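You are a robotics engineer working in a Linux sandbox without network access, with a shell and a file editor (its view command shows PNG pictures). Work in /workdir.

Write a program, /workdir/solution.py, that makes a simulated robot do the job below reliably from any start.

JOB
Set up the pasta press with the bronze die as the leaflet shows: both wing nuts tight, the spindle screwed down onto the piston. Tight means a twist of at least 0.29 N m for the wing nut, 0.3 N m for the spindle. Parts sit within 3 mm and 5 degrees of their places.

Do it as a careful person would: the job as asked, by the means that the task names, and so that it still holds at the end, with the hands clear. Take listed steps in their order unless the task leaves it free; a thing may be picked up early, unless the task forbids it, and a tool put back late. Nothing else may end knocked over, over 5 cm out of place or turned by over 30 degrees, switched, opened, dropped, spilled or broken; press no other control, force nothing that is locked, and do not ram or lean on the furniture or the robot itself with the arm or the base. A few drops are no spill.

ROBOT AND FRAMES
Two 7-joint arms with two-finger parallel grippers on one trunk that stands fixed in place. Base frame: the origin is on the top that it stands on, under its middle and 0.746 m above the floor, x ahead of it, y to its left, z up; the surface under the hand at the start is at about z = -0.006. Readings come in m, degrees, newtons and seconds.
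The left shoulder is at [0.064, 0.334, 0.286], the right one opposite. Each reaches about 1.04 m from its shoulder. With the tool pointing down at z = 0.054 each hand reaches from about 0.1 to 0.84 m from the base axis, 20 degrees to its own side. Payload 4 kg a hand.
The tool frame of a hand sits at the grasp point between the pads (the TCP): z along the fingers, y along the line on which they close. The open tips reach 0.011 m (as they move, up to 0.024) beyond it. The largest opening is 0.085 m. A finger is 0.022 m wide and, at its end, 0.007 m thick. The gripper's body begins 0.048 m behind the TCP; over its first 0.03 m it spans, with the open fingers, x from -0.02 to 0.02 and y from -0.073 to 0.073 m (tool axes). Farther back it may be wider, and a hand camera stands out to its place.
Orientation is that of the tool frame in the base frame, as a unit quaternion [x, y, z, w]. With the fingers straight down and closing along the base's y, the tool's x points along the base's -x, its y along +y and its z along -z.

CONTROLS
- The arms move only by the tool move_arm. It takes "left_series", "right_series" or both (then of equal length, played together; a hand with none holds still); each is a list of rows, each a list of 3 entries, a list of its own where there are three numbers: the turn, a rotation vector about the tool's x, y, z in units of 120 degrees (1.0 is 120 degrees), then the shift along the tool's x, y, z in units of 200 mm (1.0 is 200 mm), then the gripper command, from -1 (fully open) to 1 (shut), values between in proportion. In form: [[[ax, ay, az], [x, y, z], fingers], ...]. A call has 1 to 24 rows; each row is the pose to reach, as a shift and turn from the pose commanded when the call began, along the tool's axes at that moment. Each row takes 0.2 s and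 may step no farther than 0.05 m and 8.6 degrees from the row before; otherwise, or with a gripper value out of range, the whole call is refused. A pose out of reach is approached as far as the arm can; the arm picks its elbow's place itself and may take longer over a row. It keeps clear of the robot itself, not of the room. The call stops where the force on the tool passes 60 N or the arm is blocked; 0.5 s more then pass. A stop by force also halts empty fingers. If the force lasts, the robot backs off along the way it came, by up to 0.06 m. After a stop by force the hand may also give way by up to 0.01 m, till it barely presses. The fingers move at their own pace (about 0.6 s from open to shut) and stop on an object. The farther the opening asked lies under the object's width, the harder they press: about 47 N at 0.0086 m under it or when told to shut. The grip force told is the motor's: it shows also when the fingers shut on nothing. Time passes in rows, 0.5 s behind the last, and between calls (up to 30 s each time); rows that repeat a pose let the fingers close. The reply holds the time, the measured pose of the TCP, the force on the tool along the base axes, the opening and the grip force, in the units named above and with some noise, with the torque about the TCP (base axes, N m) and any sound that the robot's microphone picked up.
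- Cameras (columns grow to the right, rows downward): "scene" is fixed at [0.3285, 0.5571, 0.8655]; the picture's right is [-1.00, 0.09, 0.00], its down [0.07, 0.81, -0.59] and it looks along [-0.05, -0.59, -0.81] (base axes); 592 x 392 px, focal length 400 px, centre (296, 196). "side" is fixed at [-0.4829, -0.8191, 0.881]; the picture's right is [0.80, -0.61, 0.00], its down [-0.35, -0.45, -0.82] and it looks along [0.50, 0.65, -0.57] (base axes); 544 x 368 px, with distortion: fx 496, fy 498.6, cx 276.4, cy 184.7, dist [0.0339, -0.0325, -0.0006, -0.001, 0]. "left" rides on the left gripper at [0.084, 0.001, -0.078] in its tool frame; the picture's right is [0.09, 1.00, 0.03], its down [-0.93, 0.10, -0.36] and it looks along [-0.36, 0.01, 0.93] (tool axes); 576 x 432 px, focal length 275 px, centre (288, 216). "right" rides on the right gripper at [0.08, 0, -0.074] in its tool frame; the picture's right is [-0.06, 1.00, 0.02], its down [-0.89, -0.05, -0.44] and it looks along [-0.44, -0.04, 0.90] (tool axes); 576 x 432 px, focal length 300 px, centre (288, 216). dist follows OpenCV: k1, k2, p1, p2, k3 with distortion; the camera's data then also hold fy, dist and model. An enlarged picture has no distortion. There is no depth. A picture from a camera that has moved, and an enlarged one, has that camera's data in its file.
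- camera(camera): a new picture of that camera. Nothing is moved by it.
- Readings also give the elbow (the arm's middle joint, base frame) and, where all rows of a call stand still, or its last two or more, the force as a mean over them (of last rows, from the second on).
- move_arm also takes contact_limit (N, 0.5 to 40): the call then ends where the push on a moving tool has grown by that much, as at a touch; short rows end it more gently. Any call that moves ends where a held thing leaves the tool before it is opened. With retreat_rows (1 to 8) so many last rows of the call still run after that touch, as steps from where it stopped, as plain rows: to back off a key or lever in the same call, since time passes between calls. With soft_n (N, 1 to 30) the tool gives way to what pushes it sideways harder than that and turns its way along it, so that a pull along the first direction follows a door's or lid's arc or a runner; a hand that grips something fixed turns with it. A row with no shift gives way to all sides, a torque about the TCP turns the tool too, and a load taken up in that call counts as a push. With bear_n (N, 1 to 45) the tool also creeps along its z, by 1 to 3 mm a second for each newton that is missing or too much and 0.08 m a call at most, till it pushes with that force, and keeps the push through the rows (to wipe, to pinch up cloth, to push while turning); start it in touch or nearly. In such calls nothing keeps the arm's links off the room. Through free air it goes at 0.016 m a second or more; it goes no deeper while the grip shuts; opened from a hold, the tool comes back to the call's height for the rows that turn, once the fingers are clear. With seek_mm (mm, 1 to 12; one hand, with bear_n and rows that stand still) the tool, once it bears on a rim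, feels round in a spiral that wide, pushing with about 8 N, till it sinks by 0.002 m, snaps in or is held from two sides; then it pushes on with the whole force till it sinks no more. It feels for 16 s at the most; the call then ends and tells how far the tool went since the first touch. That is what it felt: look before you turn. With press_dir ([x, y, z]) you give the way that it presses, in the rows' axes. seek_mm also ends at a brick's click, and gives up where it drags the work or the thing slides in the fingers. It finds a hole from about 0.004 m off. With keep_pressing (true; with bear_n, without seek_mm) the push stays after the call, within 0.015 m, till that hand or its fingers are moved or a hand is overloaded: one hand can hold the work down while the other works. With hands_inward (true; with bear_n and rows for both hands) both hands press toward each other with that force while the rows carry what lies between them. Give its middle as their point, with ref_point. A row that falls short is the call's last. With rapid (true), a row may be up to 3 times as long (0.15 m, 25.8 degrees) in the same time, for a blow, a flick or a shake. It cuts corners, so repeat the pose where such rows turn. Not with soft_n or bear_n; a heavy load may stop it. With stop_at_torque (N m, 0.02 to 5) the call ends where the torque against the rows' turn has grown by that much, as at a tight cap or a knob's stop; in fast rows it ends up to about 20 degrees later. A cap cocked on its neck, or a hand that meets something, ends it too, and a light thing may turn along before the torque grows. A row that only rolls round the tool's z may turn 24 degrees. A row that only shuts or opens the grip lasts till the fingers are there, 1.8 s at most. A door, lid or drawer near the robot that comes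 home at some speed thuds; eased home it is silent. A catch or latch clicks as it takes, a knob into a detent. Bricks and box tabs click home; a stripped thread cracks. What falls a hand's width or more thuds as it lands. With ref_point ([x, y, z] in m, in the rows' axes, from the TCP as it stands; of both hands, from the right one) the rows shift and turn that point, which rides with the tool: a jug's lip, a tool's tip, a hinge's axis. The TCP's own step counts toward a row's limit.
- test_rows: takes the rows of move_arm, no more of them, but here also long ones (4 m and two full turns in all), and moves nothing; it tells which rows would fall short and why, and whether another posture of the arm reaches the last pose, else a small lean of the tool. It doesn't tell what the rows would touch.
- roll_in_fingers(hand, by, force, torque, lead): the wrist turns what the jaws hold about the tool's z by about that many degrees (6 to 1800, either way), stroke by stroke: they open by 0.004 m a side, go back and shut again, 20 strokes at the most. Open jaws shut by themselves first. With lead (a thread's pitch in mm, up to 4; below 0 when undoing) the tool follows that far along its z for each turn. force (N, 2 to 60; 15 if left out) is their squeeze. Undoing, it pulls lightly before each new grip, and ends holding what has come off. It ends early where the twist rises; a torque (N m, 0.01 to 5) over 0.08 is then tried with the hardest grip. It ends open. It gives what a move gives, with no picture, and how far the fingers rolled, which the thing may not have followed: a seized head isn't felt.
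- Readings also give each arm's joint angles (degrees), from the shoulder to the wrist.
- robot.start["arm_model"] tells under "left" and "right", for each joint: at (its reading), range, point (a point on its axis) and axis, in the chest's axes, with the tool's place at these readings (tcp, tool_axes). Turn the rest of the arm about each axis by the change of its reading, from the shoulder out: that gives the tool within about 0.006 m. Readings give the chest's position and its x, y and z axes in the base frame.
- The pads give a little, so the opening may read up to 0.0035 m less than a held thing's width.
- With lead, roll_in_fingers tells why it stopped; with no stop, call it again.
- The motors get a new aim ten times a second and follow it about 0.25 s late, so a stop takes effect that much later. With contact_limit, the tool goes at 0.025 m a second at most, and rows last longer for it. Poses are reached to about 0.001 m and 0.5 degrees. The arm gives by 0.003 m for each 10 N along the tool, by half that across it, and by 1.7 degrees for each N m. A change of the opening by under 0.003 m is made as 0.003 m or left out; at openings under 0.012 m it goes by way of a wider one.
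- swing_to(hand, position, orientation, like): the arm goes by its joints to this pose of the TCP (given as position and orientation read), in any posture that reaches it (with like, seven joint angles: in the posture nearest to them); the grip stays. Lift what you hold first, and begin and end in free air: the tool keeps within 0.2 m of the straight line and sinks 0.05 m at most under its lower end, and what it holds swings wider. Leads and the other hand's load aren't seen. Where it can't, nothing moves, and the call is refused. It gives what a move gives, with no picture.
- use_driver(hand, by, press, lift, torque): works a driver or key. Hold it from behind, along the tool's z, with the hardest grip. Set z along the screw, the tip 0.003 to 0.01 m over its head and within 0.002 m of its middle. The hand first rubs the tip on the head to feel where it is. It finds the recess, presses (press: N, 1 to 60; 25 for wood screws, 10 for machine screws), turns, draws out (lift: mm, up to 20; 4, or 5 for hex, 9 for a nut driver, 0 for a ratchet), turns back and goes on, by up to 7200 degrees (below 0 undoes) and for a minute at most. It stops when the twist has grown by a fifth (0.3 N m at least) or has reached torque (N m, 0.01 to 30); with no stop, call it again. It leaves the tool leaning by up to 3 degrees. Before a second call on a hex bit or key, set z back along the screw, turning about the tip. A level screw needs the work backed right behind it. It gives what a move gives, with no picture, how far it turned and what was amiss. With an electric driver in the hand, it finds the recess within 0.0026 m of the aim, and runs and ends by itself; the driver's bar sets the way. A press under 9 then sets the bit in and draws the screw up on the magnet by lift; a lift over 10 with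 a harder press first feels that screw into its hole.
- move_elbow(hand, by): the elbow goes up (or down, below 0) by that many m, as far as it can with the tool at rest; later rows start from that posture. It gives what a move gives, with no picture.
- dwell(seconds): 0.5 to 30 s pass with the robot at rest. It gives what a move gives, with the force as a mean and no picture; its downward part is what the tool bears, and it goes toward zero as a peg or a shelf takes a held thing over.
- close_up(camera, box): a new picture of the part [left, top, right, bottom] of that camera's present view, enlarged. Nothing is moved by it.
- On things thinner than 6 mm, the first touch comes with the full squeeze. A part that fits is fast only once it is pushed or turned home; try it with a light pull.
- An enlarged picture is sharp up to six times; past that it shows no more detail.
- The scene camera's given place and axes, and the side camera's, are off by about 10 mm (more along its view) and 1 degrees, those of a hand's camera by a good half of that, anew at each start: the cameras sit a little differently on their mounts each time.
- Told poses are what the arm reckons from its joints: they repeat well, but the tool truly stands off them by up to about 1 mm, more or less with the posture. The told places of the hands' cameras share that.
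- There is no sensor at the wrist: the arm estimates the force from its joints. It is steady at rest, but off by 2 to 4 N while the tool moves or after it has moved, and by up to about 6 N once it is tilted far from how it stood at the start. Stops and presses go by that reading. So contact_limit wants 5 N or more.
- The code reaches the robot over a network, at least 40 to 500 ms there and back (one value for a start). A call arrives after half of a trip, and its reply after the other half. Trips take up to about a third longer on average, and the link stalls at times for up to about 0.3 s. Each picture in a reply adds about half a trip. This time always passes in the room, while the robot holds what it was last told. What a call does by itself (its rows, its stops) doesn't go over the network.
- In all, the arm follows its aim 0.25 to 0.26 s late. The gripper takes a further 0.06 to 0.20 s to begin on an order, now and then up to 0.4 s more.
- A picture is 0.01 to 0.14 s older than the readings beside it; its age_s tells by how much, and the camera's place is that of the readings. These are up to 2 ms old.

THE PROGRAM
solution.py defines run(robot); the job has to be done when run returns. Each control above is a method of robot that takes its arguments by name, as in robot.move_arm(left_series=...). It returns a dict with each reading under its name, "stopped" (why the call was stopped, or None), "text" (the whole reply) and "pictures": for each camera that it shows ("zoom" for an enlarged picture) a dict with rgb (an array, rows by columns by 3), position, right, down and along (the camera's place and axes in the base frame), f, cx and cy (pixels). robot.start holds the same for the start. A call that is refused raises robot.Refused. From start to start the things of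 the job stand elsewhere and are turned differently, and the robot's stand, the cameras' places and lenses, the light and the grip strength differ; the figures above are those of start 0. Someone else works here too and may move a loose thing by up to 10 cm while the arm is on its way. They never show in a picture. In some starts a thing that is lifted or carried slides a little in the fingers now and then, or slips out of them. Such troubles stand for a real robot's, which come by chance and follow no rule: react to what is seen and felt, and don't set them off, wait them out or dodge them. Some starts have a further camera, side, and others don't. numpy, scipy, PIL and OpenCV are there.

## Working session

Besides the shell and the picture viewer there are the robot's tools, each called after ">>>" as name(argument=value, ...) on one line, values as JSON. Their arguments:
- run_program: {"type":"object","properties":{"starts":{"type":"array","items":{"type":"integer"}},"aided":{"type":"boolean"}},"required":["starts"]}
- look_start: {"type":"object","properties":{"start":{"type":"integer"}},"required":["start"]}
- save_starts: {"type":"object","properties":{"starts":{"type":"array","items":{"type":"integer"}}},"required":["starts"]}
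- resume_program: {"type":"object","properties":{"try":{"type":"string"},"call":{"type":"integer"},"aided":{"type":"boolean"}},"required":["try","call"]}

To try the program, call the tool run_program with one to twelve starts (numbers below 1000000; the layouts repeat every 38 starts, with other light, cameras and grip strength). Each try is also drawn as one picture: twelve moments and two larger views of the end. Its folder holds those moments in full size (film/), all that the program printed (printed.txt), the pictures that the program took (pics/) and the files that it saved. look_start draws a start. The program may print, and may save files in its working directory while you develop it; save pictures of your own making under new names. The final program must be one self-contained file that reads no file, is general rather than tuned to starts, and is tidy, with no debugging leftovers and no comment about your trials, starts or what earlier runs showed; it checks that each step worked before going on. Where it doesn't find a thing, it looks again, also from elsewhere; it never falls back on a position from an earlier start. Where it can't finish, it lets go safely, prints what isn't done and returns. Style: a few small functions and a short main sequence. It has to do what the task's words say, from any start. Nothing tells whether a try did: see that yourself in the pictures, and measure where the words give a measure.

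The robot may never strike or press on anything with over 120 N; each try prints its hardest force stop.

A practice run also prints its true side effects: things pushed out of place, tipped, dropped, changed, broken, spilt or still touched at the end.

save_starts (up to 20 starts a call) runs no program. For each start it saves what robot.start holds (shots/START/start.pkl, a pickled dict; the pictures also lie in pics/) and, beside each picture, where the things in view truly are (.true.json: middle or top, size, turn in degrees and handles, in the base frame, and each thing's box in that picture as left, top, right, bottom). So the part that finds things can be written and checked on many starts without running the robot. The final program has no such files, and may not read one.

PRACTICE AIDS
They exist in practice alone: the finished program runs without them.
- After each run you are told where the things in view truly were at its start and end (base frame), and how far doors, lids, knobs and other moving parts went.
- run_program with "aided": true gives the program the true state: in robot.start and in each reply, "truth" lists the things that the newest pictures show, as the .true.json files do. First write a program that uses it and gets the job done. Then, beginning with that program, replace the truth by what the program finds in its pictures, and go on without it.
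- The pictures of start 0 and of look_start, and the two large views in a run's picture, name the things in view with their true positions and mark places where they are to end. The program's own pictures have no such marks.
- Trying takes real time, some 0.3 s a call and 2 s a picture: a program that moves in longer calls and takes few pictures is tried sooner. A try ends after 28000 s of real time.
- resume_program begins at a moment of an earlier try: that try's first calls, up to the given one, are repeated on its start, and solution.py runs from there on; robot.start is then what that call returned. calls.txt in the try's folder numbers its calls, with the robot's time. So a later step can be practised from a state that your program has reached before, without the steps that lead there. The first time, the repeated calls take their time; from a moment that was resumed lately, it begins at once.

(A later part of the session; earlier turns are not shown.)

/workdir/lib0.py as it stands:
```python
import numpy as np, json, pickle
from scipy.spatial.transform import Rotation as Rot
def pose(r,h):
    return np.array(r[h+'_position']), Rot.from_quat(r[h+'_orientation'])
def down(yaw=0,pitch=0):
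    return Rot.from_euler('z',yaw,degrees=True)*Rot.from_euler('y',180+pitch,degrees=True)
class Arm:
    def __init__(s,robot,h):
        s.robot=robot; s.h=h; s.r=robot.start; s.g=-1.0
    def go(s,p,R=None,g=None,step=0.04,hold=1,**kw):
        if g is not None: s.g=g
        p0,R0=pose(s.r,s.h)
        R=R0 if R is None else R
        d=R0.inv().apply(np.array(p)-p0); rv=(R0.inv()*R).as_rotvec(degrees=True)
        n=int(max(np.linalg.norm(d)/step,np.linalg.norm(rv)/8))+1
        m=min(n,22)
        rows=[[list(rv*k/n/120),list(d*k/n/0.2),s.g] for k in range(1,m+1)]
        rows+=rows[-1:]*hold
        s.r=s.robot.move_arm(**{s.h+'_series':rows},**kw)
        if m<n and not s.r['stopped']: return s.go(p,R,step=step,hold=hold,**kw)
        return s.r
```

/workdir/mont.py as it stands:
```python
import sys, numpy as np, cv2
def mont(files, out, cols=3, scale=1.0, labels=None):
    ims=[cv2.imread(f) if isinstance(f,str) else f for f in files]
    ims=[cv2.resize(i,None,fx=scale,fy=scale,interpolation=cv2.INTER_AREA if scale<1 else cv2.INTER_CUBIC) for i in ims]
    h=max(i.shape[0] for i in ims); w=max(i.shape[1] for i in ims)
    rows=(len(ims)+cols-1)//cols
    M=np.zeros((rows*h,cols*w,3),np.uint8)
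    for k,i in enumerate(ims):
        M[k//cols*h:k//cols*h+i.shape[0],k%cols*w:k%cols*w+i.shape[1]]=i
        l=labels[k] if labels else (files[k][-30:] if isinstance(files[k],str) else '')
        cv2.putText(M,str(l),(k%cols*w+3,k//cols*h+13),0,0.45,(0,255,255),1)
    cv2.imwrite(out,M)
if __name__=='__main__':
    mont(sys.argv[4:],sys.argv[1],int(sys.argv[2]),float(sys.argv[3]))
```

View /workdir/v/a.png

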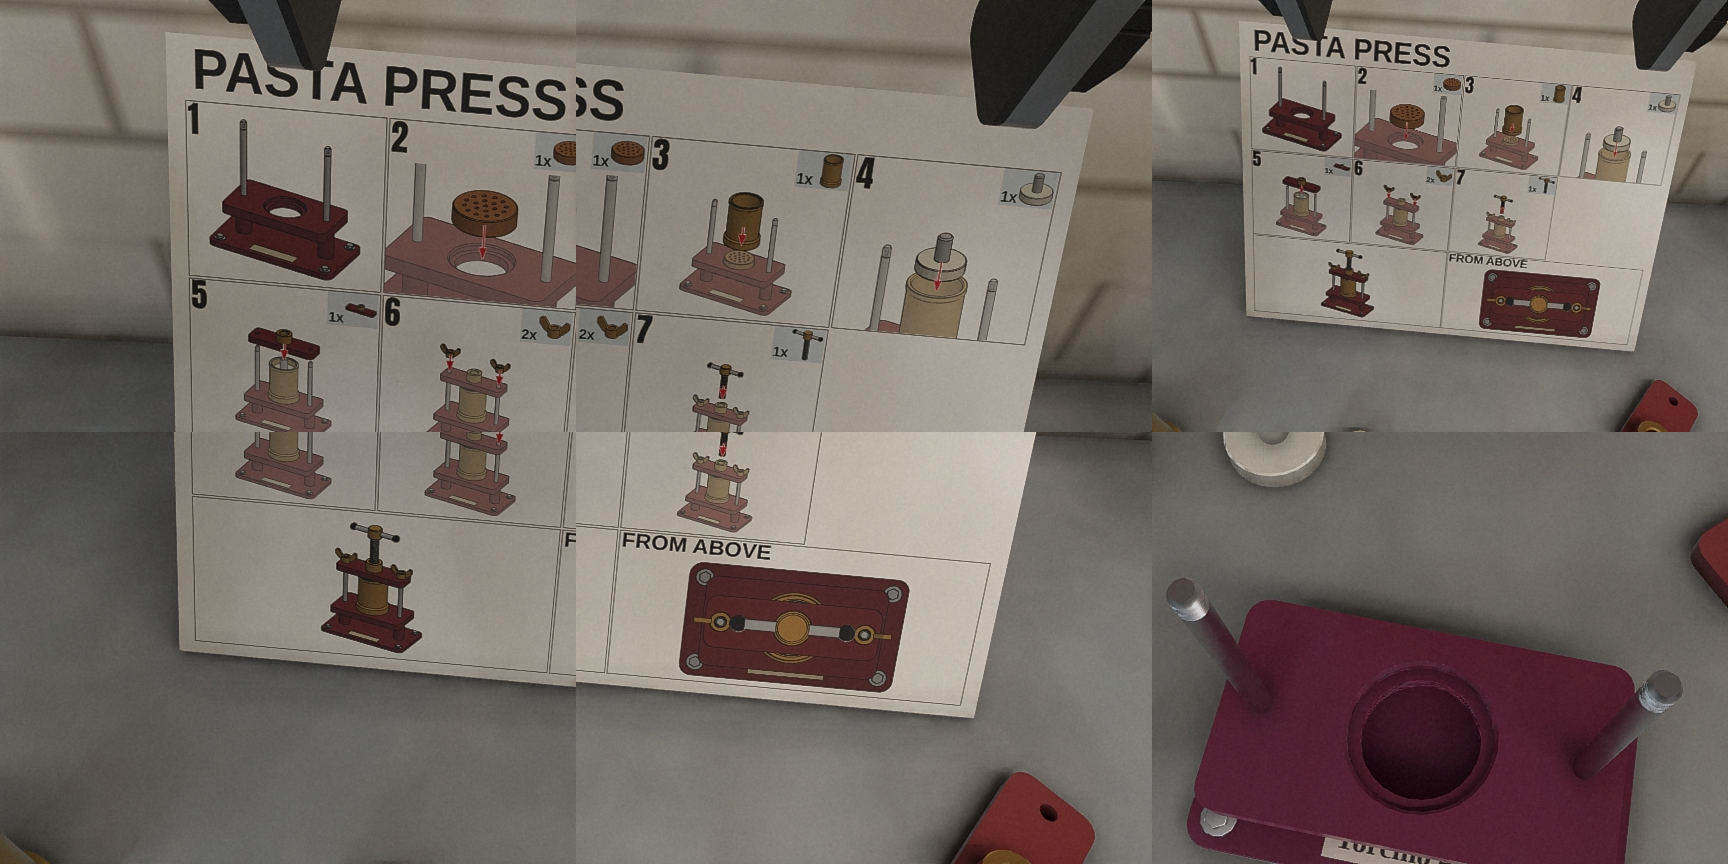

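```bash
cd /workdir; cat >> lib0.py <<'E'
def project(c,P):
    d=np.asarray(P,float)-c['position']; z=d@c['along']
    return np.stack([c['cx']+c['f']*(d@c['right'])/z, c['cy']+c['f']*(d@c['down'])/z],-1)
def mount(robot,h):
    c=robot.start['pictures'][h]; p,R=pose(robot.start,h); Ri=R.inv()
    return dict(position=Ri.apply(c['position']-p),right=Ri.apply(c['right']),down=Ri.apply(c['down']),along=Ri.apply(c['along']),f=c['f'],cx=c['cx'],cy=c['cy'])
def camnow(a):
    m=mount(a.robot,a.h); p,R=pose(a.r,a.h)
    c=dict(m); c['position']=p+R.apply(m['position'])
    for k in ('right','down','along'): c[k]=R.apply(m[k])
    return c
def zoom(a,P,w):
    c=camnow(a); u,v=project(c,P); z=(np.array(P)-c['position'])@c['along']
    hw=max(48,w/2*c['f']/z); hh=hw*.75
    u=np.clip(u,hw,576-hw); v=np.clip(v,hh,432-hh)
    return a.robot.close_up(camera=a.h,box=[u-hw,v-hh,u+hw,v+hh])['pictures']['zoom']
def view(a,P,dist,yaw,pitch):
    m=mount(a.robot,a.h); R=down(yaw,pitch)
    p=np.array(P)-R.apply(m['along'])*dist-R.apply(m['position'])
    r=a.go(p,R); print(a.h,p.round(3),r[a.h+'_position'],r['stopped'],r[a.h+'_joint angles'])
E
cat lib0.py > solution.py; cat >> solution.py <<'E'
def run(robot):
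    L=Arm(robot,'left'); R=Arm(robot,'right')
    T={t['name']:t['centre'] for t in robot.start['truth']}
    F=[0.26,0.045,0.06]
    view(L,F,0.28,0,22); zoom(L,F,.2); zoom(L,T['piston'],.07); zoom(L,T['bronze die'],.07)
    view(L,T['loaded barrel'],0.25,0,22); zoom(L,T['loaded barrel'],.1); zoom(L,T['steel ribbon die'],.07)
    view(L,[0.39,0.22,0.02],0.33,20,-45); zoom(L,T['loaded barrel'],.14); zoom(L,T['steel ribbon die'],.07); zoom(L,T['piston'],.07)
    L.go([0.35,0.35,0.35],down(0,0))
    view(R,[.245,-.26,.04],0.22,0,22); zoom(R,[.245,-.26,.04],.1); zoom(R,T['spindle'],.14); zoom(R,T['yoke'],.16)
    R.go([.3,-.2,.3],down(60,0))
    view(R,F,0.36,90,-50); zoom(R,F,.22); zoom(R,[.26,0,.13],.08);zoom(R,T['yoke'],.14)
    R.go([.3,-.2,.3],down(0,0))
    view(R,[.245,-.26,.04],0.33,-60,-35); zoom(R,[.245,-.26,.04],.08); zoom(R,T['spindle'],.12)
    R.go([.3,-.2,.3],down(0,0))
    view(R,F,0.33,30,-25); zoom(R,F,.22)
E
python3 - <<'E'
import json,glob,pickle,numpy as np,cv2
from mont import mont
ims=[]
for s in range(20):
    T={}
    for f in glob.glob(f'/workdir/shots/{s}/pics/*.true.json'):
        for t in json.load(open(f))['things']:
            T[(t['name'],tuple(t['centre']))]=t
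    im=np.full((260,380,3),255,np.uint8); im[0]=0; im[:,0]=0
    px=lambda p:(int(190-p[1]*320),int(240-p[0]*320))
    for c in ((0.06,.33),(0.06,-.33),(0,0)): cv2.circle(im,px(c),15,(0,0,0),1)
    col={'bronze die':(0,120,255),'loaded barrel':(0,180,200),'piston':(255,0,0),'yoke':(0,0,255),'wing nut':(0,160,0),'spindle':(255,0,255)}
    for (n,c),t in T.items():
        if 'size' in t:
            a=np.radians(t['yaw']); u=np.array([np.cos(a),np.sin(a)]); v=np.array([-u[1],u[0]]); sx,sy,sz=t['size']
            if t['tilt']>45: sy=sz
            P=[np.array(c[:2])+u*i*sx/2+v*j*sy/2 for i,j in((1,1),(1,-1),(-1,-1),(-1,1))]
        else: P=t['corners']
        cv2.polylines(im,[np.array([px(p) for p in P])],True,col.get(n,(128,128,128)),1)
    print(s,[(n[:6],t['tilt'],t['size'][0],t['foot_top_z'][0]) for (n,c),t in T.items() if n in col and (t['tilt'] or n=='spindle')], {n for n,c in T}-set(col)-{'leaflet','parts block','steel ribbon die','flour bag'}, sum(n in col for n,c in T))
    ims.append(im)
mont(ims,'v/b.png',5,1,list(range(20)))
E
```

```text
0 [('spindl', 86, 0.093, -0.011)] set() 7
1 [('spindl', 0, 0.1, -0.001)] {'almond biscuit bag'} 7
2 [('spindl', 86, 0.098, -0.015)] set() 7
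3 [('spindl', 86, 0.092, -0.019)] set() 7
4 [('spindl', 0, 0.099, -0.003)] set() 7
5 [('spindl', 86, 0.096, -0.005)] set() 7
6 [('spindl', 0, 0.1, 0.0)] set() 7
7 [('spindl', 86, 0.092, -0.018)] set() 7
8 [('spindl', 86, 0.1, -0.007)] set() 7
9 [('spindl', 86, 0.091, -0.016)] set() 7
10 [('spindl', 86, 0.096, -0.007)] set() 7
11 [('spindl', 86, 0.098, -0.01)] set() 7
12 [('spindl', 86, 0.092, -0.02)] set() 7
13 [('spindl', 86, 0.093, -0.015)] set() 7
14 [('spindl', 86, 0.093, -0.013)] set() 7
15 [('spindl', 86, 0.095, -0.01)] set() 7
16 [('spindl', 86, 0.093, -0.015)] set() 7
17 [('spindl', 86, 0.099, -0.015)] set() 7
18 [('spindl', 86, 0.094, -0.007)] set() 7
19 [('spindl', 86, 0.093, -0.016)] set() 7
```

>>> run_program(starts=[0], aided=true)

```text
start 0: the program ran to its end; ended at 40 s after 28 calls; force stops 0; side effects: none; picture: runs/003_start0/film.png
truly, at the start (base frame, m): bronze die middle [0.089, 0.075, 0.001], turned 174.0 degrees; loaded barrel middle [0.406, 0.305, 0.03], turned 147.0 degrees; piston middle [0.391, 0.14, 0.011], turned 81.0 degrees; yoke middle [0.38, -0.106, 0.008], turned -52.0 degrees; wing nut middle [0.248, -0.236, 0.037], turned -178.0 degrees; wing nut middle [0.243, -0.284, 0.037], turned 12.0 degrees; spindle middle [0.173, -0.332, 0.004], turned 64.0 degrees; flour bag middle [0.552, -0.428, 0.093]; leaflet middle [0.588, 0.045, 0.12], turned -100.0 degrees; flour bag middle [0.565, -0.576, 0.093]; parts block middle [0.245, -0.209, 0.014], turned -75.0 degrees; steel ribbon die middle [0.377, 0.222, 0.001], turned -55.0 degrees
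truly, at the end (base frame, m): bronze die middle [0.089, 0.075, 0.001], turned 174.0 degrees; loaded barrel middle [0.406, 0.305, 0.03], turned 147.0 degrees; piston middle [0.391, 0.14, 0.011], turned 81.0 degrees; yoke middle [0.38, -0.106, 0.008], turned -52.0 degrees; wing nut middle [0.248, -0.236, 0.037], turned -178.0 degrees; wing nut middle [0.243, -0.284, 0.037], turned 12.0 degrees; spindle middle [0.173, -0.332, 0.004], turned 64.0 degrees; parts block middle [0.245, -0.209, 0.014], turned -75.0 degrees; steel ribbon die middle [0.377, 0.222, 0.001], turned -55.0 degrees
left [0.312 0.041 0.236] [0.3117, 0.0405, 0.2353] None [39.7, 26.4, 2.3, 90.1, -14.2, 81.8, 147.0]
left [0.457 0.301 0.176] [0.4563, 0.3022, 0.1755] None [-5.8, 36.8, -14.3, 85.5, 5.6, 80.6, 170.3]
left [0.216 0.151 0.156] [0.2153, 0.1516, 0.1552] None [93.1, 23.5, -10.5, 139.6, 49.5, 58.9, 13.9]
right [ 0.274 -0.251  0.16 ] [0.2733, -0.251, 0.1603] None [-35.9, 42.4, -75.9, 119.1, 27.9, 70.8, 123.6]
right [ 0.246 -0.196  0.158] [0.2554, -0.1975, 0.1816] None [-60.2, 86.9, -126.7, 145.0, 59.6, 65.6, 173.3]
right [ 0.166 -0.096  0.183] [0.1647, -0.0962, 0.1814] None [-54.8, -37.3, -119.3, 111.6, -3.7, 69.9, 57.9]
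right [ 0.12  -0.02   0.232] [0.1189, -0.0207, 0.2305] None [-39.8, -2.0, -136.1, 126.8, 30.6, 45.8, 93.4]
```

View /workdir/v/b.png

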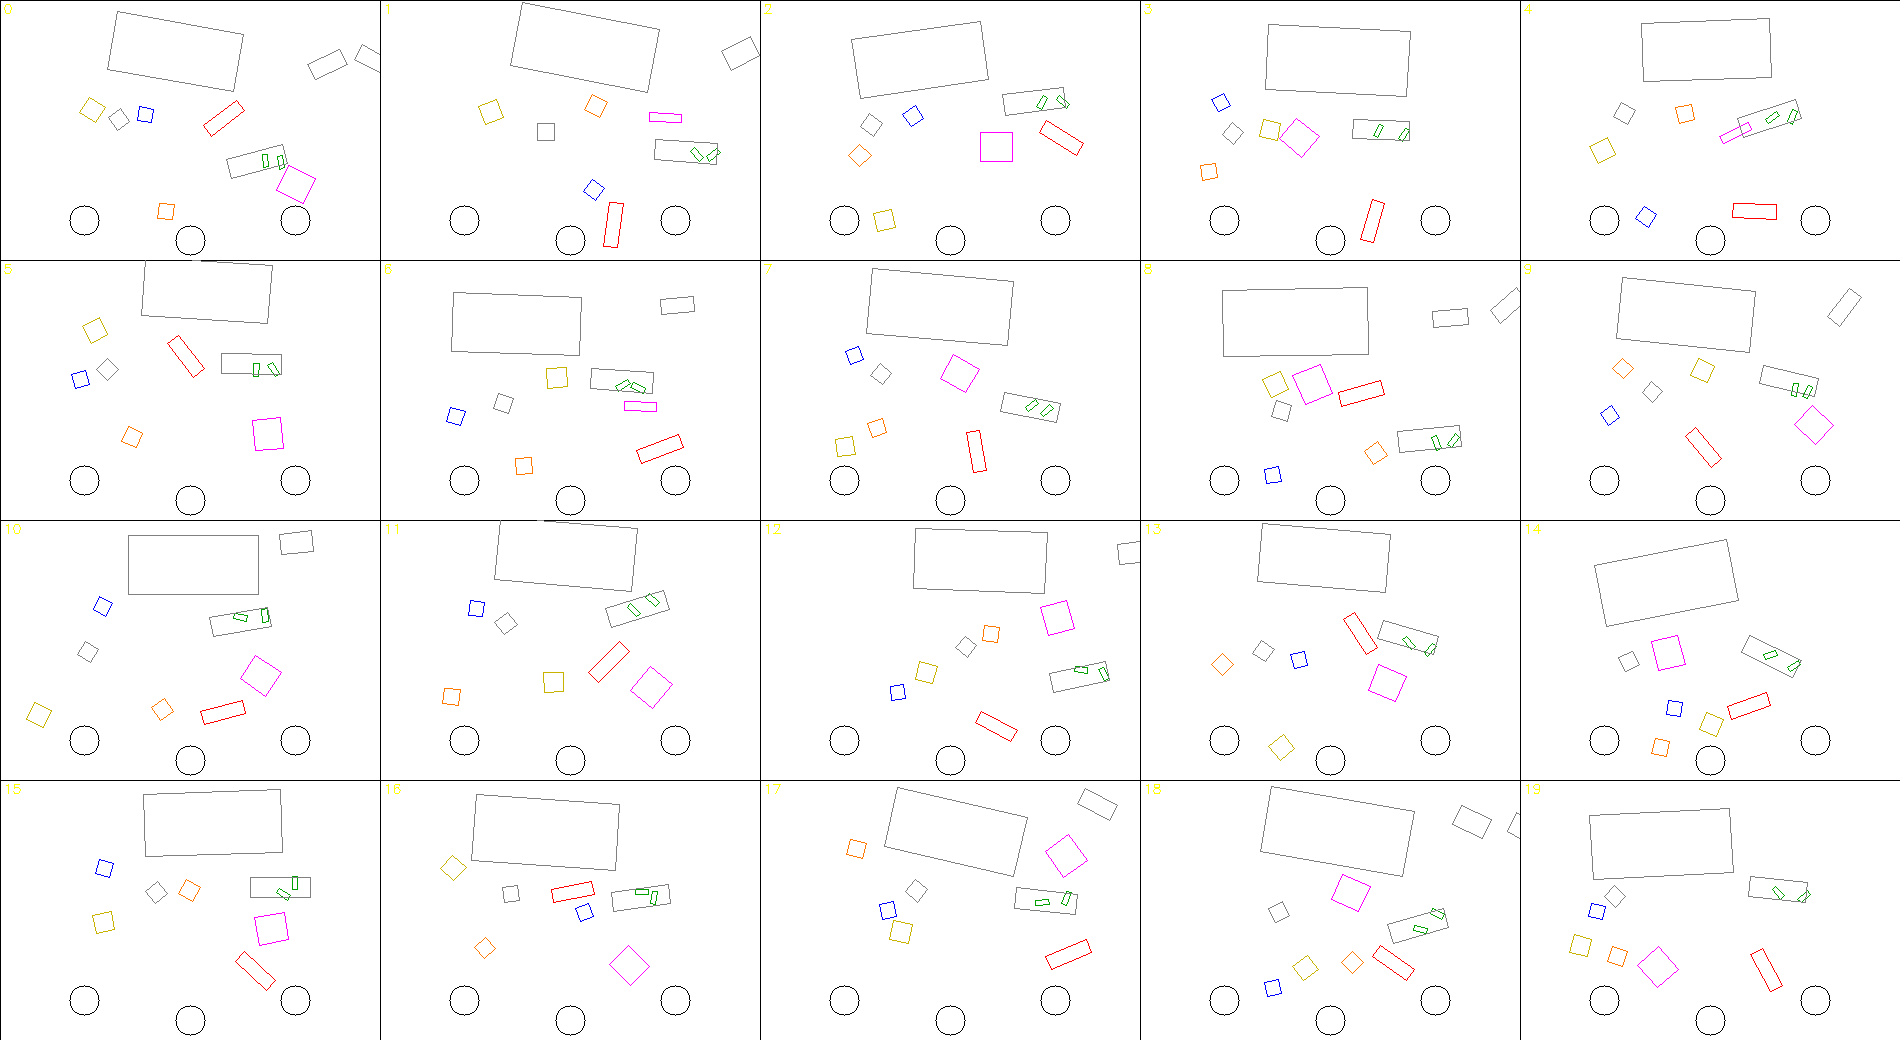

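```bash
cd /workdir; ls runs/003_start0/pics/*zoom.png | wc -l; python3 -c "
from mont import *
import glob
F=sorted(glob.glob('runs/003_start0/pics/*zoom.png'))
ims=[np.ascontiguousarray(cv2.imread(f)[::-1,::-1]) for f in F]
L=[f[-12:] for f in F]
mont(ims[:9],'v/a.png',3,1,L[:9]);mont(ims[9:],'v/b.png',3,1,L[9:])"
```

```text
17
```

View /workdir/v/a.png

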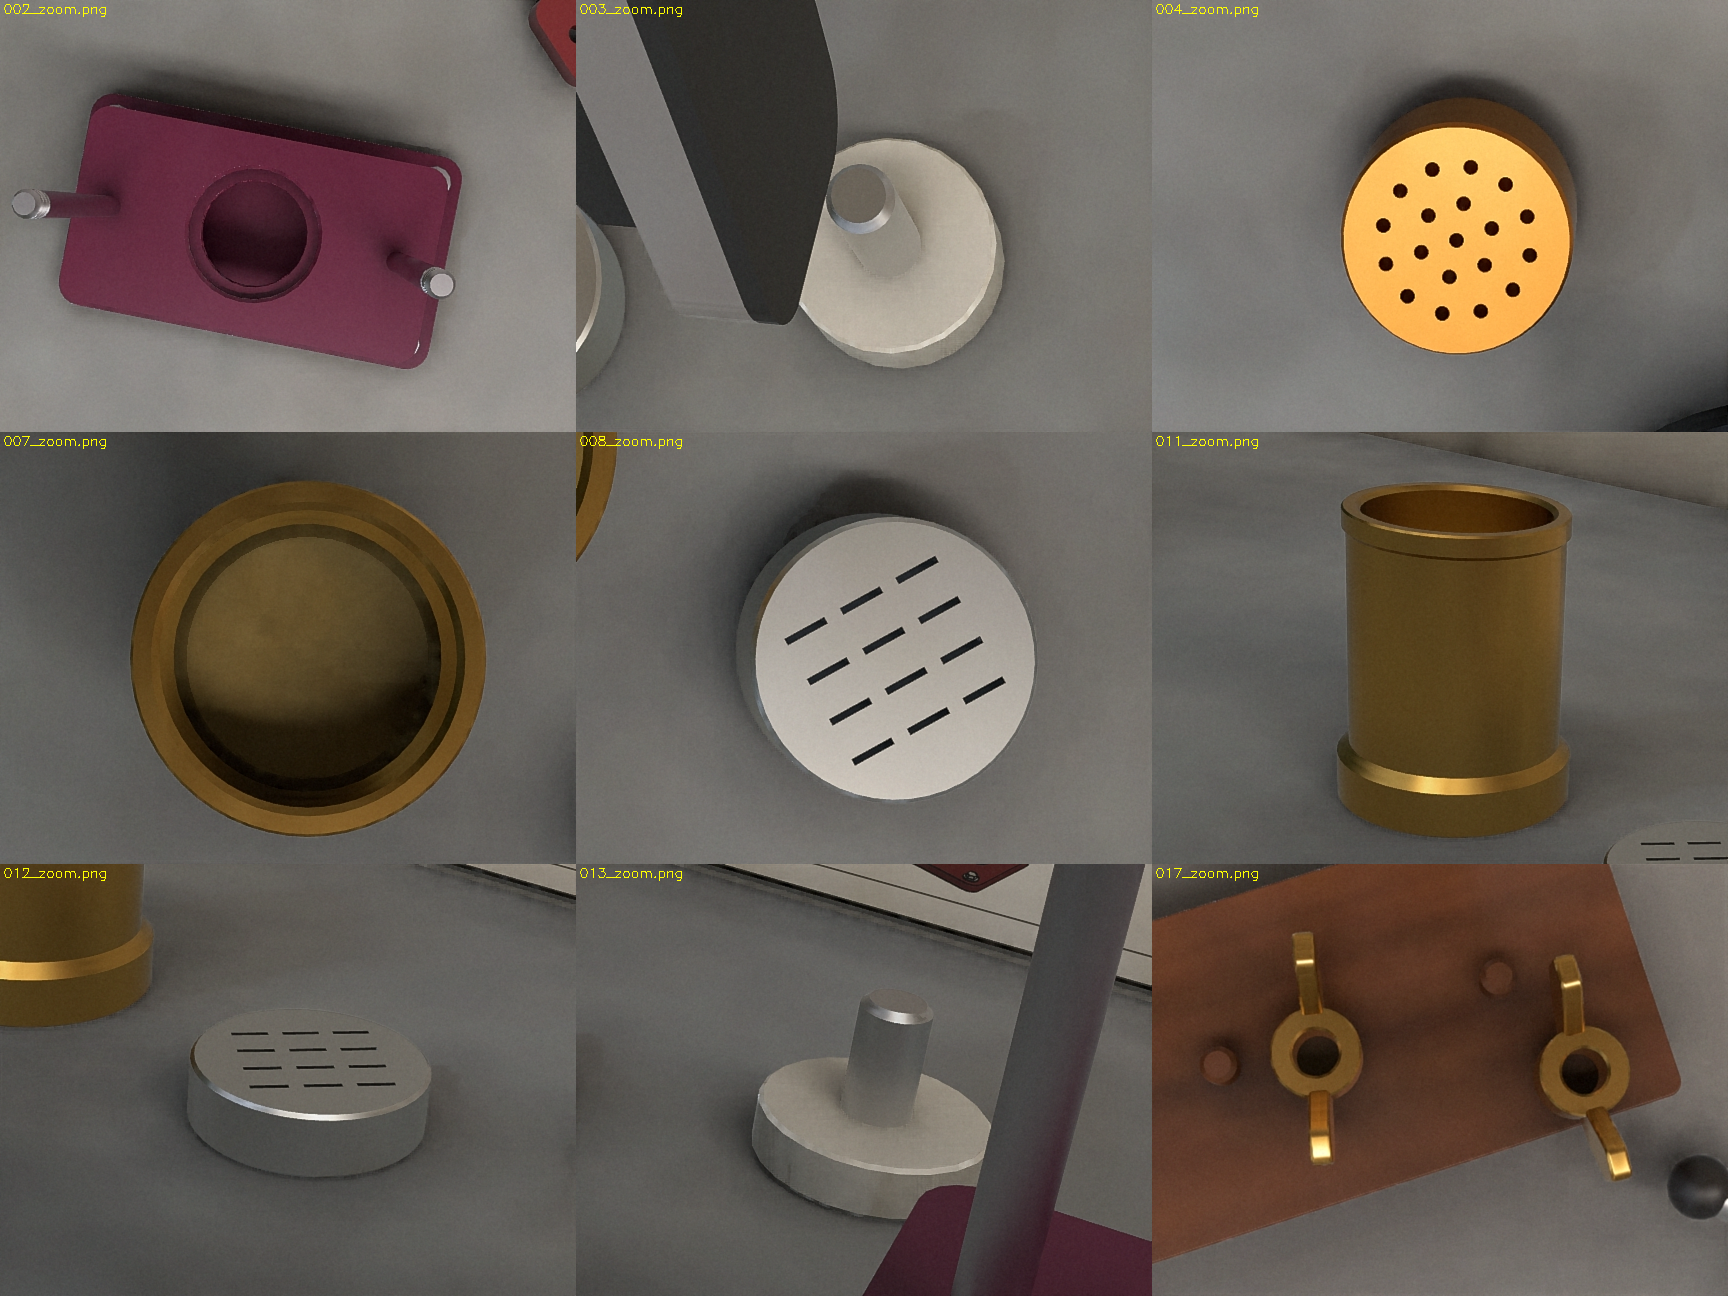

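View /workdir/v/b.png

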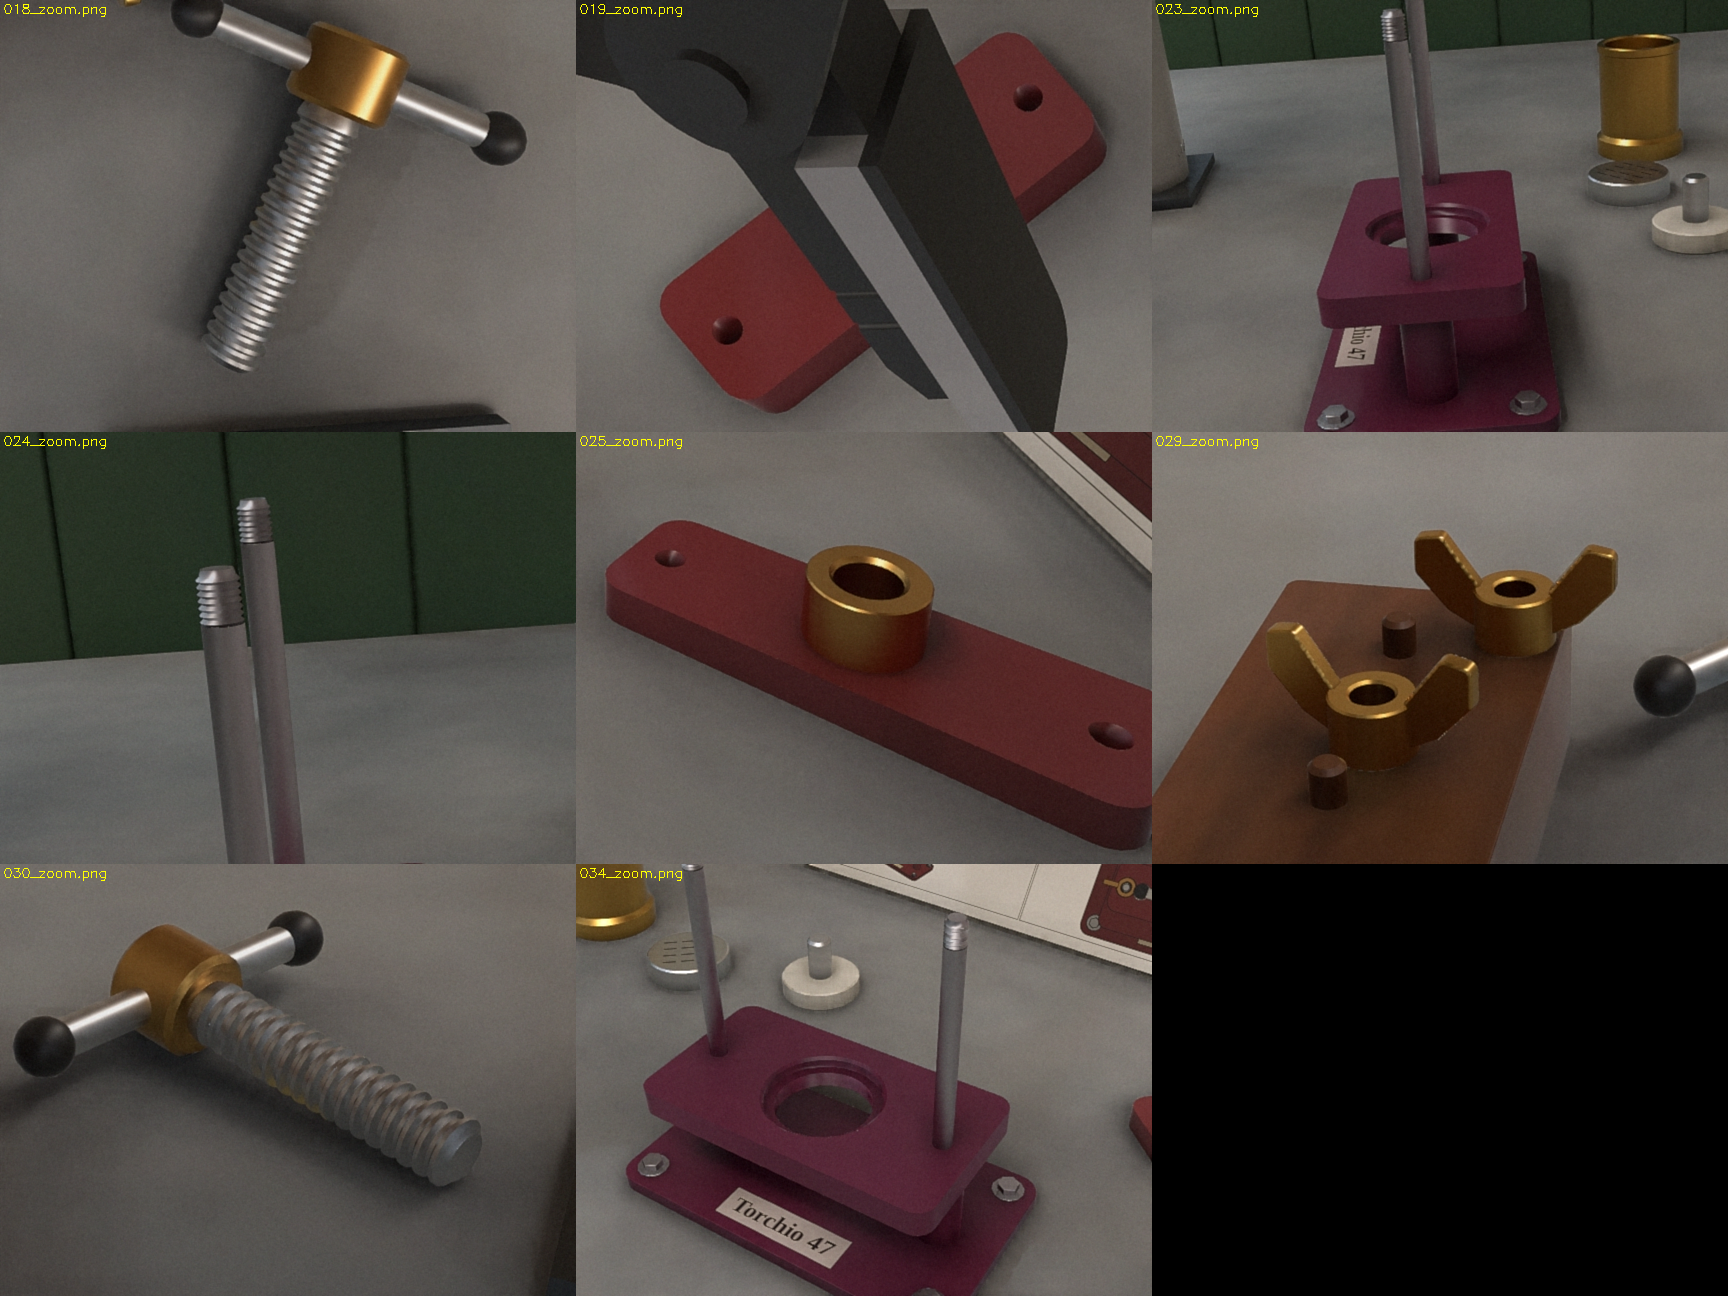

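>>> save_starts(starts=[38,39,40,41,42,43,44,45,46,47,48,49,50,51,52,53,54,55,56,57])

```text
shots/38: start.pkl, pics/000_scene.true.json, pics/000_right.true.json, pics/000_left.true.json, pics/000_side.true.json
shots/39: start.pkl, pics/000_scene.true.json, pics/000_right.true.json, pics/000_left.true.json, pics/000_side.true.json
shots/40: start.pkl, pics/000_scene.true.json, pics/000_right.true.json, pics/000_left.true.json, pics/000_side.true.json
shots/41: start.pkl, pics/000_scene.true.json, pics/000_right.true.json, pics/000_left.true.json, pics/000_side.true.json
shots/42: start.pkl, pics/000_scene.true.json, pics/000_right.true.json, pics/000_left.true.json, pics/000_side.true.json
shots/43: start.pkl, pics/000_scene.true.json, pics/000_right.true.json, pics/000_left.true.json, pics/000_side.true.json
shots/44: start.pkl, pics/000_scene.true.json, pics/000_right.true.json, pics/000_left.true.json, pics/000_side.true.json
shots/45: start.pkl, pics/000_scene.true.json, pics/000_right.true.json, pics/000_left.true.json, pics/000_side.true.json
shots/46: start.pkl, pics/000_scene.true.json, pics/000_right.true.json, pics/000_left.true.json, pics/000_side.true.json
shots/47: start.pkl, pics/000_scene.true.json, pics/000_right.true.json, pics/000_left.true.json, pics/000_side.true.json
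shots/48: start.pkl, pics/000_scene.true.json, pics/000_right.true.json, pics/000_left.true.json, pics/000_side.true.json
shots/49: start.pkl, pics/000_scene.true.json, pics/000_right.true.json, pics/000_left.true.json, pics/000_side.true.json
shots/50: start.pkl, pics/000_scene.true.json, pics/000_right.true.json, pics/000_left.true.json, pics/000_side.true.json
shots/51: start.pkl, pics/000_scene.true.json, pics/000_right.true.json, pics/000_left.true.json, pics/000_side.true.json
shots/52: start.pkl, pics/000_scene.true.json, pics/000_right.true.json, pics/000_left.true.json, pics/000_side.true.json
shots/53: start.pkl, pics/000_scene.true.json, pics/000_right.true.json, pics/000_left.true.json, pics/000_side.true.json
shots/54: start.pkl, pics/000_scene.true.json, pics/000_right.true.json, pics/000_left.true.json, pics/000_side.true.json
shots/55: start.pkl, pics/000_scene.true.json, pics/000_right.true.json, pics/000_left.true.json, pics/000_side.true.json
shots/56: start.pkl, pics/000_scene.true.json, pics/000_right.true.json, pics/000_left.true.json, pics/000_side.true.json
shots/57: start.pkl, pics/000_scene.true.json, pics/000_right.true.json, pics/000_left.true.json, pics/000_side.true.json
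```

```bash
cd /workdir; cat > tr.py <<'E'
import json,glob
def truth(s):
    T={}
    for f in glob.glob(f'/workdir/shots/{s}/pics/*.true.json'):
        for t in json.load(open(f))['things']:
            T[(t['name'],tuple(t['centre']))]=t
    return [t for k,t in sorted(T.items())]
E
python3 - <<'E'
from tr import *
import pickle
for s in (0,38,1,39):
    print(s,[(t['name'][:4],t['centre'],t['size'][0],t['yaw'],t['tilt']) for t in truth(s) if 'bag' not in t['name']])
print([(s,t['name'],t['tilt']) for s in range(38,58) for t in truth(s) if t.get('tilt') and t['name']!='spindle'])
print([(s,t['tilt']) for s in range(38,58) for t in truth(s) if t['name']=='spindle'])
import numpy as np
from scipy.spatial.transform import Rotation as Rot
for s in list(range(0,6))+[38,39]:
    st=pickle.load(open(f'shots/{s}/start.pkl','rb'))
    o=[]
    for h in ('left','right'):
        c=st['pictures'][h]; R=Rot.from_quat(st[h+'_orientation']).inv()
        o+=[R.apply(c['position']-st[h+'_position']).round(3),R.apply(c['along']).round(2),c['rgb'].shape[:2],'dist' in c]
    print(s,*o,list(st['pictures']))
E
python3 mont.py v/a.png 5 0.62 shots/{10,11,12,13,14,15,16,17,18,19,38,39,40,41,42}/pics/000_left.png
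```

```text
0 [('bron', [0.089, 0.075, 0.001], 0.048, 174.0, 0), ('leaf', [0.588, 0.045, 0.12], 0.398, -100.0, 0), ('load', [0.406, 0.305, 0.03], 0.057, 147.0, 0), ('part', [0.245, -0.209, 0.014], 0.181, -75.0, 0), ('pist', [0.391, 0.14, 0.011], 0.044, 81.0, 0), ('spin', [0.173, -0.332, 0.004], 0.093, 64.0, 86), ('stee', [0.377, 0.222, 0.001], 0.048, -55.0, 0), ('wing', [0.243, -0.284, 0.037], 0.04, 12.0, 0), ('wing', [0.248, -0.236, 0.037], 0.04, -178.0, 0), ('yoke', [0.38, -0.106, 0.008], 0.13, -52.0, 0)]
38 [('bron', [0.089, 0.075, 0.001], 0.048, 174.0, 0), ('leaf', [0.588, 0.045, 0.12], 0.398, -100.0, 0), ('load', [0.406, 0.305, 0.03], 0.057, 147.0, 0), ('part', [0.245, -0.209, 0.014], 0.181, -75.0, 0), ('pist', [0.391, 0.14, 0.011], 0.044, 81.0, 0), ('spin', [0.171, -0.331, 0.004], 0.093, 64.0, 86), ('stee', [0.377, 0.222, 0.001], 0.048, -55.0, 0), ('wing', [0.243, -0.284, 0.037], 0.04, 12.0, 0), ('wing', [0.248, -0.236, 0.037], 0.04, -178.0, 0), ('yoke', [0.38, -0.106, 0.008], 0.13, -52.0, 0)]
1 [('bron', [0.419, -0.081, 0.006], 0.051, 151.0, 0), ('leaf', [0.601, -0.046, 0.136], 0.436, -101.0, 0), ('load', [0.399, 0.246, 0.037], 0.061, -69.0, 0), ('part', [0.276, -0.362, 0.02], 0.194, -94.0, 0), ('pist', [0.156, -0.075, 0.017], 0.047, -129.0, 0), ('spin', [0.382, -0.299, 0.044], 0.1, -92.0, 0), ('stee', [0.338, 0.075, 0.006], 0.051, -90.0, 0), ('wing', [0.267, -0.447, 0.045], 0.043, -50.0, 0), ('wing', [0.268, -0.397, 0.045], 0.043, 45.0, 0), ('yoke', [0.047, -0.136, 0.014], 0.139, 173.0, 0)]
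39 [('bron', [0.419, -0.081, 0.006], 0.051, 151.0, 0), ('leaf', [0.601, -0.046, 0.136], 0.436, -101.0, 0), ('load', [0.399, 0.246, 0.037], 0.061, -69.0, 0), ('part', [0.276, -0.362, 0.02], 0.194, -94.0, 0), ('pist', [0.156, -0.075, 0.017], 0.047, -129.0, 0), ('spin', [0.383, -0.299, 0.044], 0.1, -92.0, 0), ('stee', [0.338, 0.076, 0.006], 0.051, -89.0, 0), ('wing', [0.267, -0.447, 0.045], 0.043, -50.0, 0), ('wing', [0.269, -0.396, 0.045], 0.043, 45.0, 0), ('yoke', [0.047, -0.136, 0.014], 0.139, 173.0, 0)]
[]
[(38, 86), (39, 0), (40, 86), (41, 86), (42, 0), (43, 86), (44, 0), (45, 86), (46, 86), (47, 86), (48, 86), (49, 86), (50, 86), (51, 86), (52, 86), (53, 86), (54, 86), (55, 86), (56, 86), (57, 86)]
0 [ 0.084  0.001 -0.079] [-0.36  0.01  0.93] (432, 576) False [ 0.079 -0.001 -0.075] [-0.44 -0.04  0.9 ] (432, 576) False ['scene', 'right', 'left', 'side']
1 [ 0.077  0.003 -0.073] [-0.44 -0.01  0.9 ] (432, 576) False [ 0.082 -0.006 -0.08 ] [-0.5   0.04  0.87] (432, 576) False ['scene', 'right', 'left', 'side']
2 [ 0.085 -0.004 -0.079] [-0.46 -0.01  0.89] (432, 576) False [ 0.077 -0.001 -0.075] [-0.37 -0.06  0.93] (432, 576) False ['scene', 'right', 'left', 'side']
3 [ 0.082 -0.001 -0.08 ] [-0.36 -0.    0.93] (432, 576) False [ 0.075  0.004 -0.074] [-0.36 -0.03  0.93] (432, 576) False ['scene', 'right', 'left', 'side']
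4 [ 0.086 -0.006 -0.08 ] [-0.35  0.07  0.93] (432, 576) False [ 0.082 -0.002 -0.078] [-0.39 -0.01  0.92] (432, 576) False ['scene', 'right', 'left', 'side']
5 [ 0.084 -0.001 -0.075] [-0.47  0.07  0.88] (432, 576) False [ 0.083  0.006 -0.075] [-0.44  0.03  0.9 ] (432, 576) False ['scene', 'right', 'left', 'side']
38 [ 0.079  0.002 -0.074] [-0.46  0.02  0.89] (432, 576) False [ 0.075 -0.006 -0.066] [-0.45 -0.02  0.89] (432, 576) False ['scene', 'right', 'left', 'side']
39 [ 0.086 -0.001 -0.079] [-0.41 -0.04  0.91] (432, 576) False [ 0.082  0.001 -0.076] [-0.47 -0.06  0.88] (432, 576) False ['scene', 'right', 'left', 'side']
```

View /workdir/v/a.png

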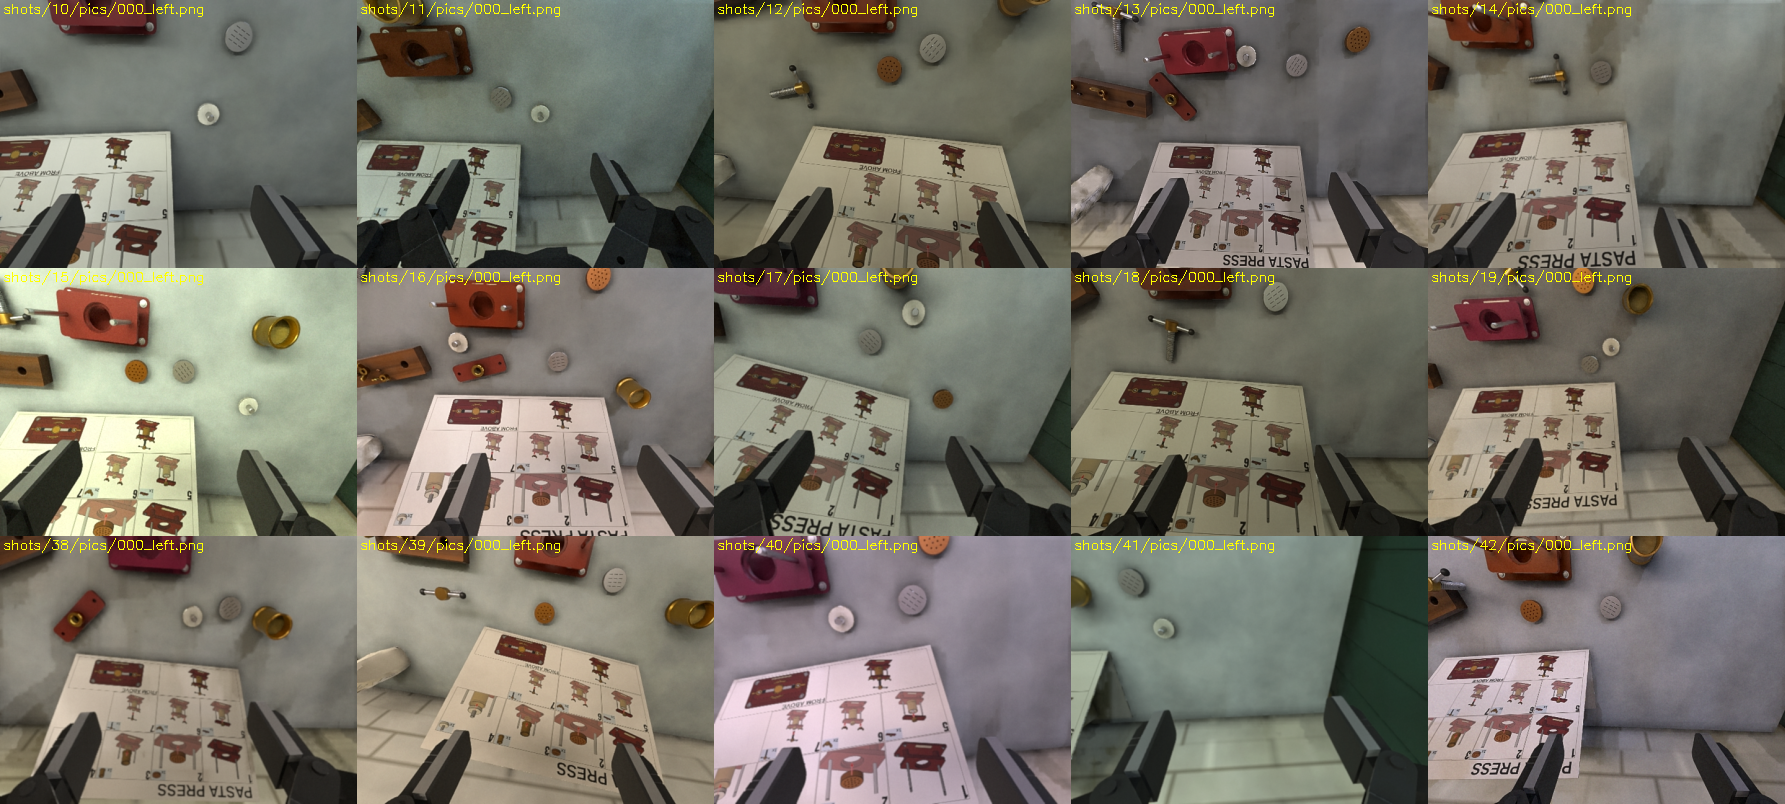

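```bash
cd /workdir; cat > lib1.py <<'E'
import numpy as np, cv2, pickle
from scipy.spatial.transform import Rotation
SHOULDER = np.array([0.06, 0.33, 0.286])
UPPER_ARM, FOREARM, HAND = 0.4208, 0.3143, 0.3095
JOINT_LIMITS = np.array([175, 126, 175, 145, 175, 117, 175])
def shift(x=0.0, y=0.0, z=0.0):
    pose = np.eye(4); pose[:3, 3] = x, y, z
    return pose
def turn(axes, *degrees):
    pose = np.eye(4)
    pose[:3, :3] = Rotation.from_euler(axes, degrees, degrees=True).as_matrix()
    return pose
inv=np.linalg.inv
def apply(pose, points):
    return np.asarray(points) @ pose[:3, :3].T + pose[:3, 3]
def rotvec(pose):
    return Rotation.from_matrix(pose[:3, :3]).as_rotvec(degrees=True)
def told_pose(picture):
    pose = shift(*picture["position"])
    pose[:3, :3] = Rotation.from_matrix(np.transpose([picture[k] for k in ("right", "down", "along")])).as_matrix()
    return pose
def pointing_down(point, yaw, pitch=0.0):
    return shift(*point) @ turn("ZY", yaw, 180 + pitch)
LOG=[]
class Arm:
    def __init__(self, robot, side):
        self.robot, self.side, self.sign = robot, side, 1 if side == "left" else -1
        self.reply, self.fingers = robot.start, -1.0
        picture = robot.start["pictures"][side]
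        self.mount = inv(self.pose) @ told_pose(picture)
        self.focal = picture["f"]
    @property
    def pose(self):
        pose = shift(*self.reply[self.side + "_position"])
        pose[:3, :3] = Rotation.from_quat(self.reply[self.side + "_orientation"]).as_matrix()
        return pose
    def joints_for(self, pose):
        x, y, z = apply(pose, [0, 0, -HAND]) - SHOULDER * [1, self.sign, 1]
        bend = np.arccos(np.clip((x*x + y*y + z*z - UPPER_ARM**2 - FOREARM**2) / (2 * UPPER_ARM * FOREARM), -1, 1))
        lean = np.arctan2(np.hypot(x, y), z) - np.arctan2(FOREARM * np.sin(bend), UPPER_ARM + FOREARM * np.cos(bend))
        arm = np.degrees([np.arctan2(y, x), lean, 0, bend])
        wrist = Rotation.from_matrix((inv(turn("ZY", arm[0], arm[1] + arm[3])) @ pose @ turn("Z", 180))[:3, :3])
        return np.r_[arm, wrist.as_euler("ZYZ", degrees=True)] * ([-self.sign, 1] * 4)[:7]
    def swing(self, pose):
        self.reply = self.robot.swing_to(hand=self.side, position=pose[:3, 3].tolist(), orientation=Rotation.from_matrix(pose[:3, :3]).as_quat().tolist(), like=self.joints_for(pose).tolist())
        e=inv(pose)@self.pose
        print('swing',self.side,self.reply['time'],(e[:3,3]*1000).round(1),rotvec(e).round(2),self.joints_for(pose).round(),self.reply[self.side+'_joint angles'],self.reply['stopped'])
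    def viewpoint(self, target, distance, yaw, pitch):
        pose = pointing_down(target, yaw, pitch)
        return pose @ shift(*-apply(self.mount, [0, 0, distance]))
    def shoot(self, target=None, width=None, tag=''):
        if target is None:
            self.reply=self.robot.camera(camera=self.side) | {k:v for k,v in self.reply.items() if k!='pictures'}
            pic=self.reply['pictures'][self.side]
        else:
            x,y,z=apply(inv(self.pose@self.mount),target)
            half=np.clip(width/2*self.focal/z,48,288)*np.array([1,.75])
            mid=np.clip(np.array([288,216])+self.focal*np.array([x,y])/z,half,[576,432]-half)
            pic=self.robot.close_up(camera=self.side,box=np.r_[mid-half,mid+half].tolist())['pictures']['zoom']
        LOG.append(dict(pic,side=self.side,tool=self.pose,tag=tag))
        return pic
E
cat lib1.py > solution.py; cat >> solution.py <<'E'
def run(robot):
    arms=[Arm(robot,'left'),Arm(robot,'right')]
    park=lambda a:a.swing(pointing_down([0.36,0.40*a.sign,0.36],45*a.sign))
    park(arms[1])
    for a in arms:
        for x,y,yaw,pitch in [(0.40,0.12,0,10),(0.16,0.12,0,25),(0.25,0.40,25,25)]:
            a.swing(a.viewpoint([x,y*a.sign,0],0.48,yaw*a.sign,pitch)); a.shoot(tag='survey')
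        if abs(robot.start['left_position'][1]-0.0811)<1e-4:
            F=np.array([0.268,0.045,0.07])
            for yaw,pitch,d in [(0,0,.22),(90,0,.22),(180,0,.22),(270,0,.22),(270,-25,.3),(225,25,.3),(135,-15,.3),(30,-20,.3),(0,35,.3)]:
                try:
                    a.swing(a.viewpoint(F,d+.06,yaw*a.sign,pitch)); a.shoot(F,.23,'stand')
                except robot.Refused as e: print('refused',yaw,pitch,e)
        park(a)
    pickle.dump(LOG,open('log.pkl','wb'))
E
```

```text
(no output)
```

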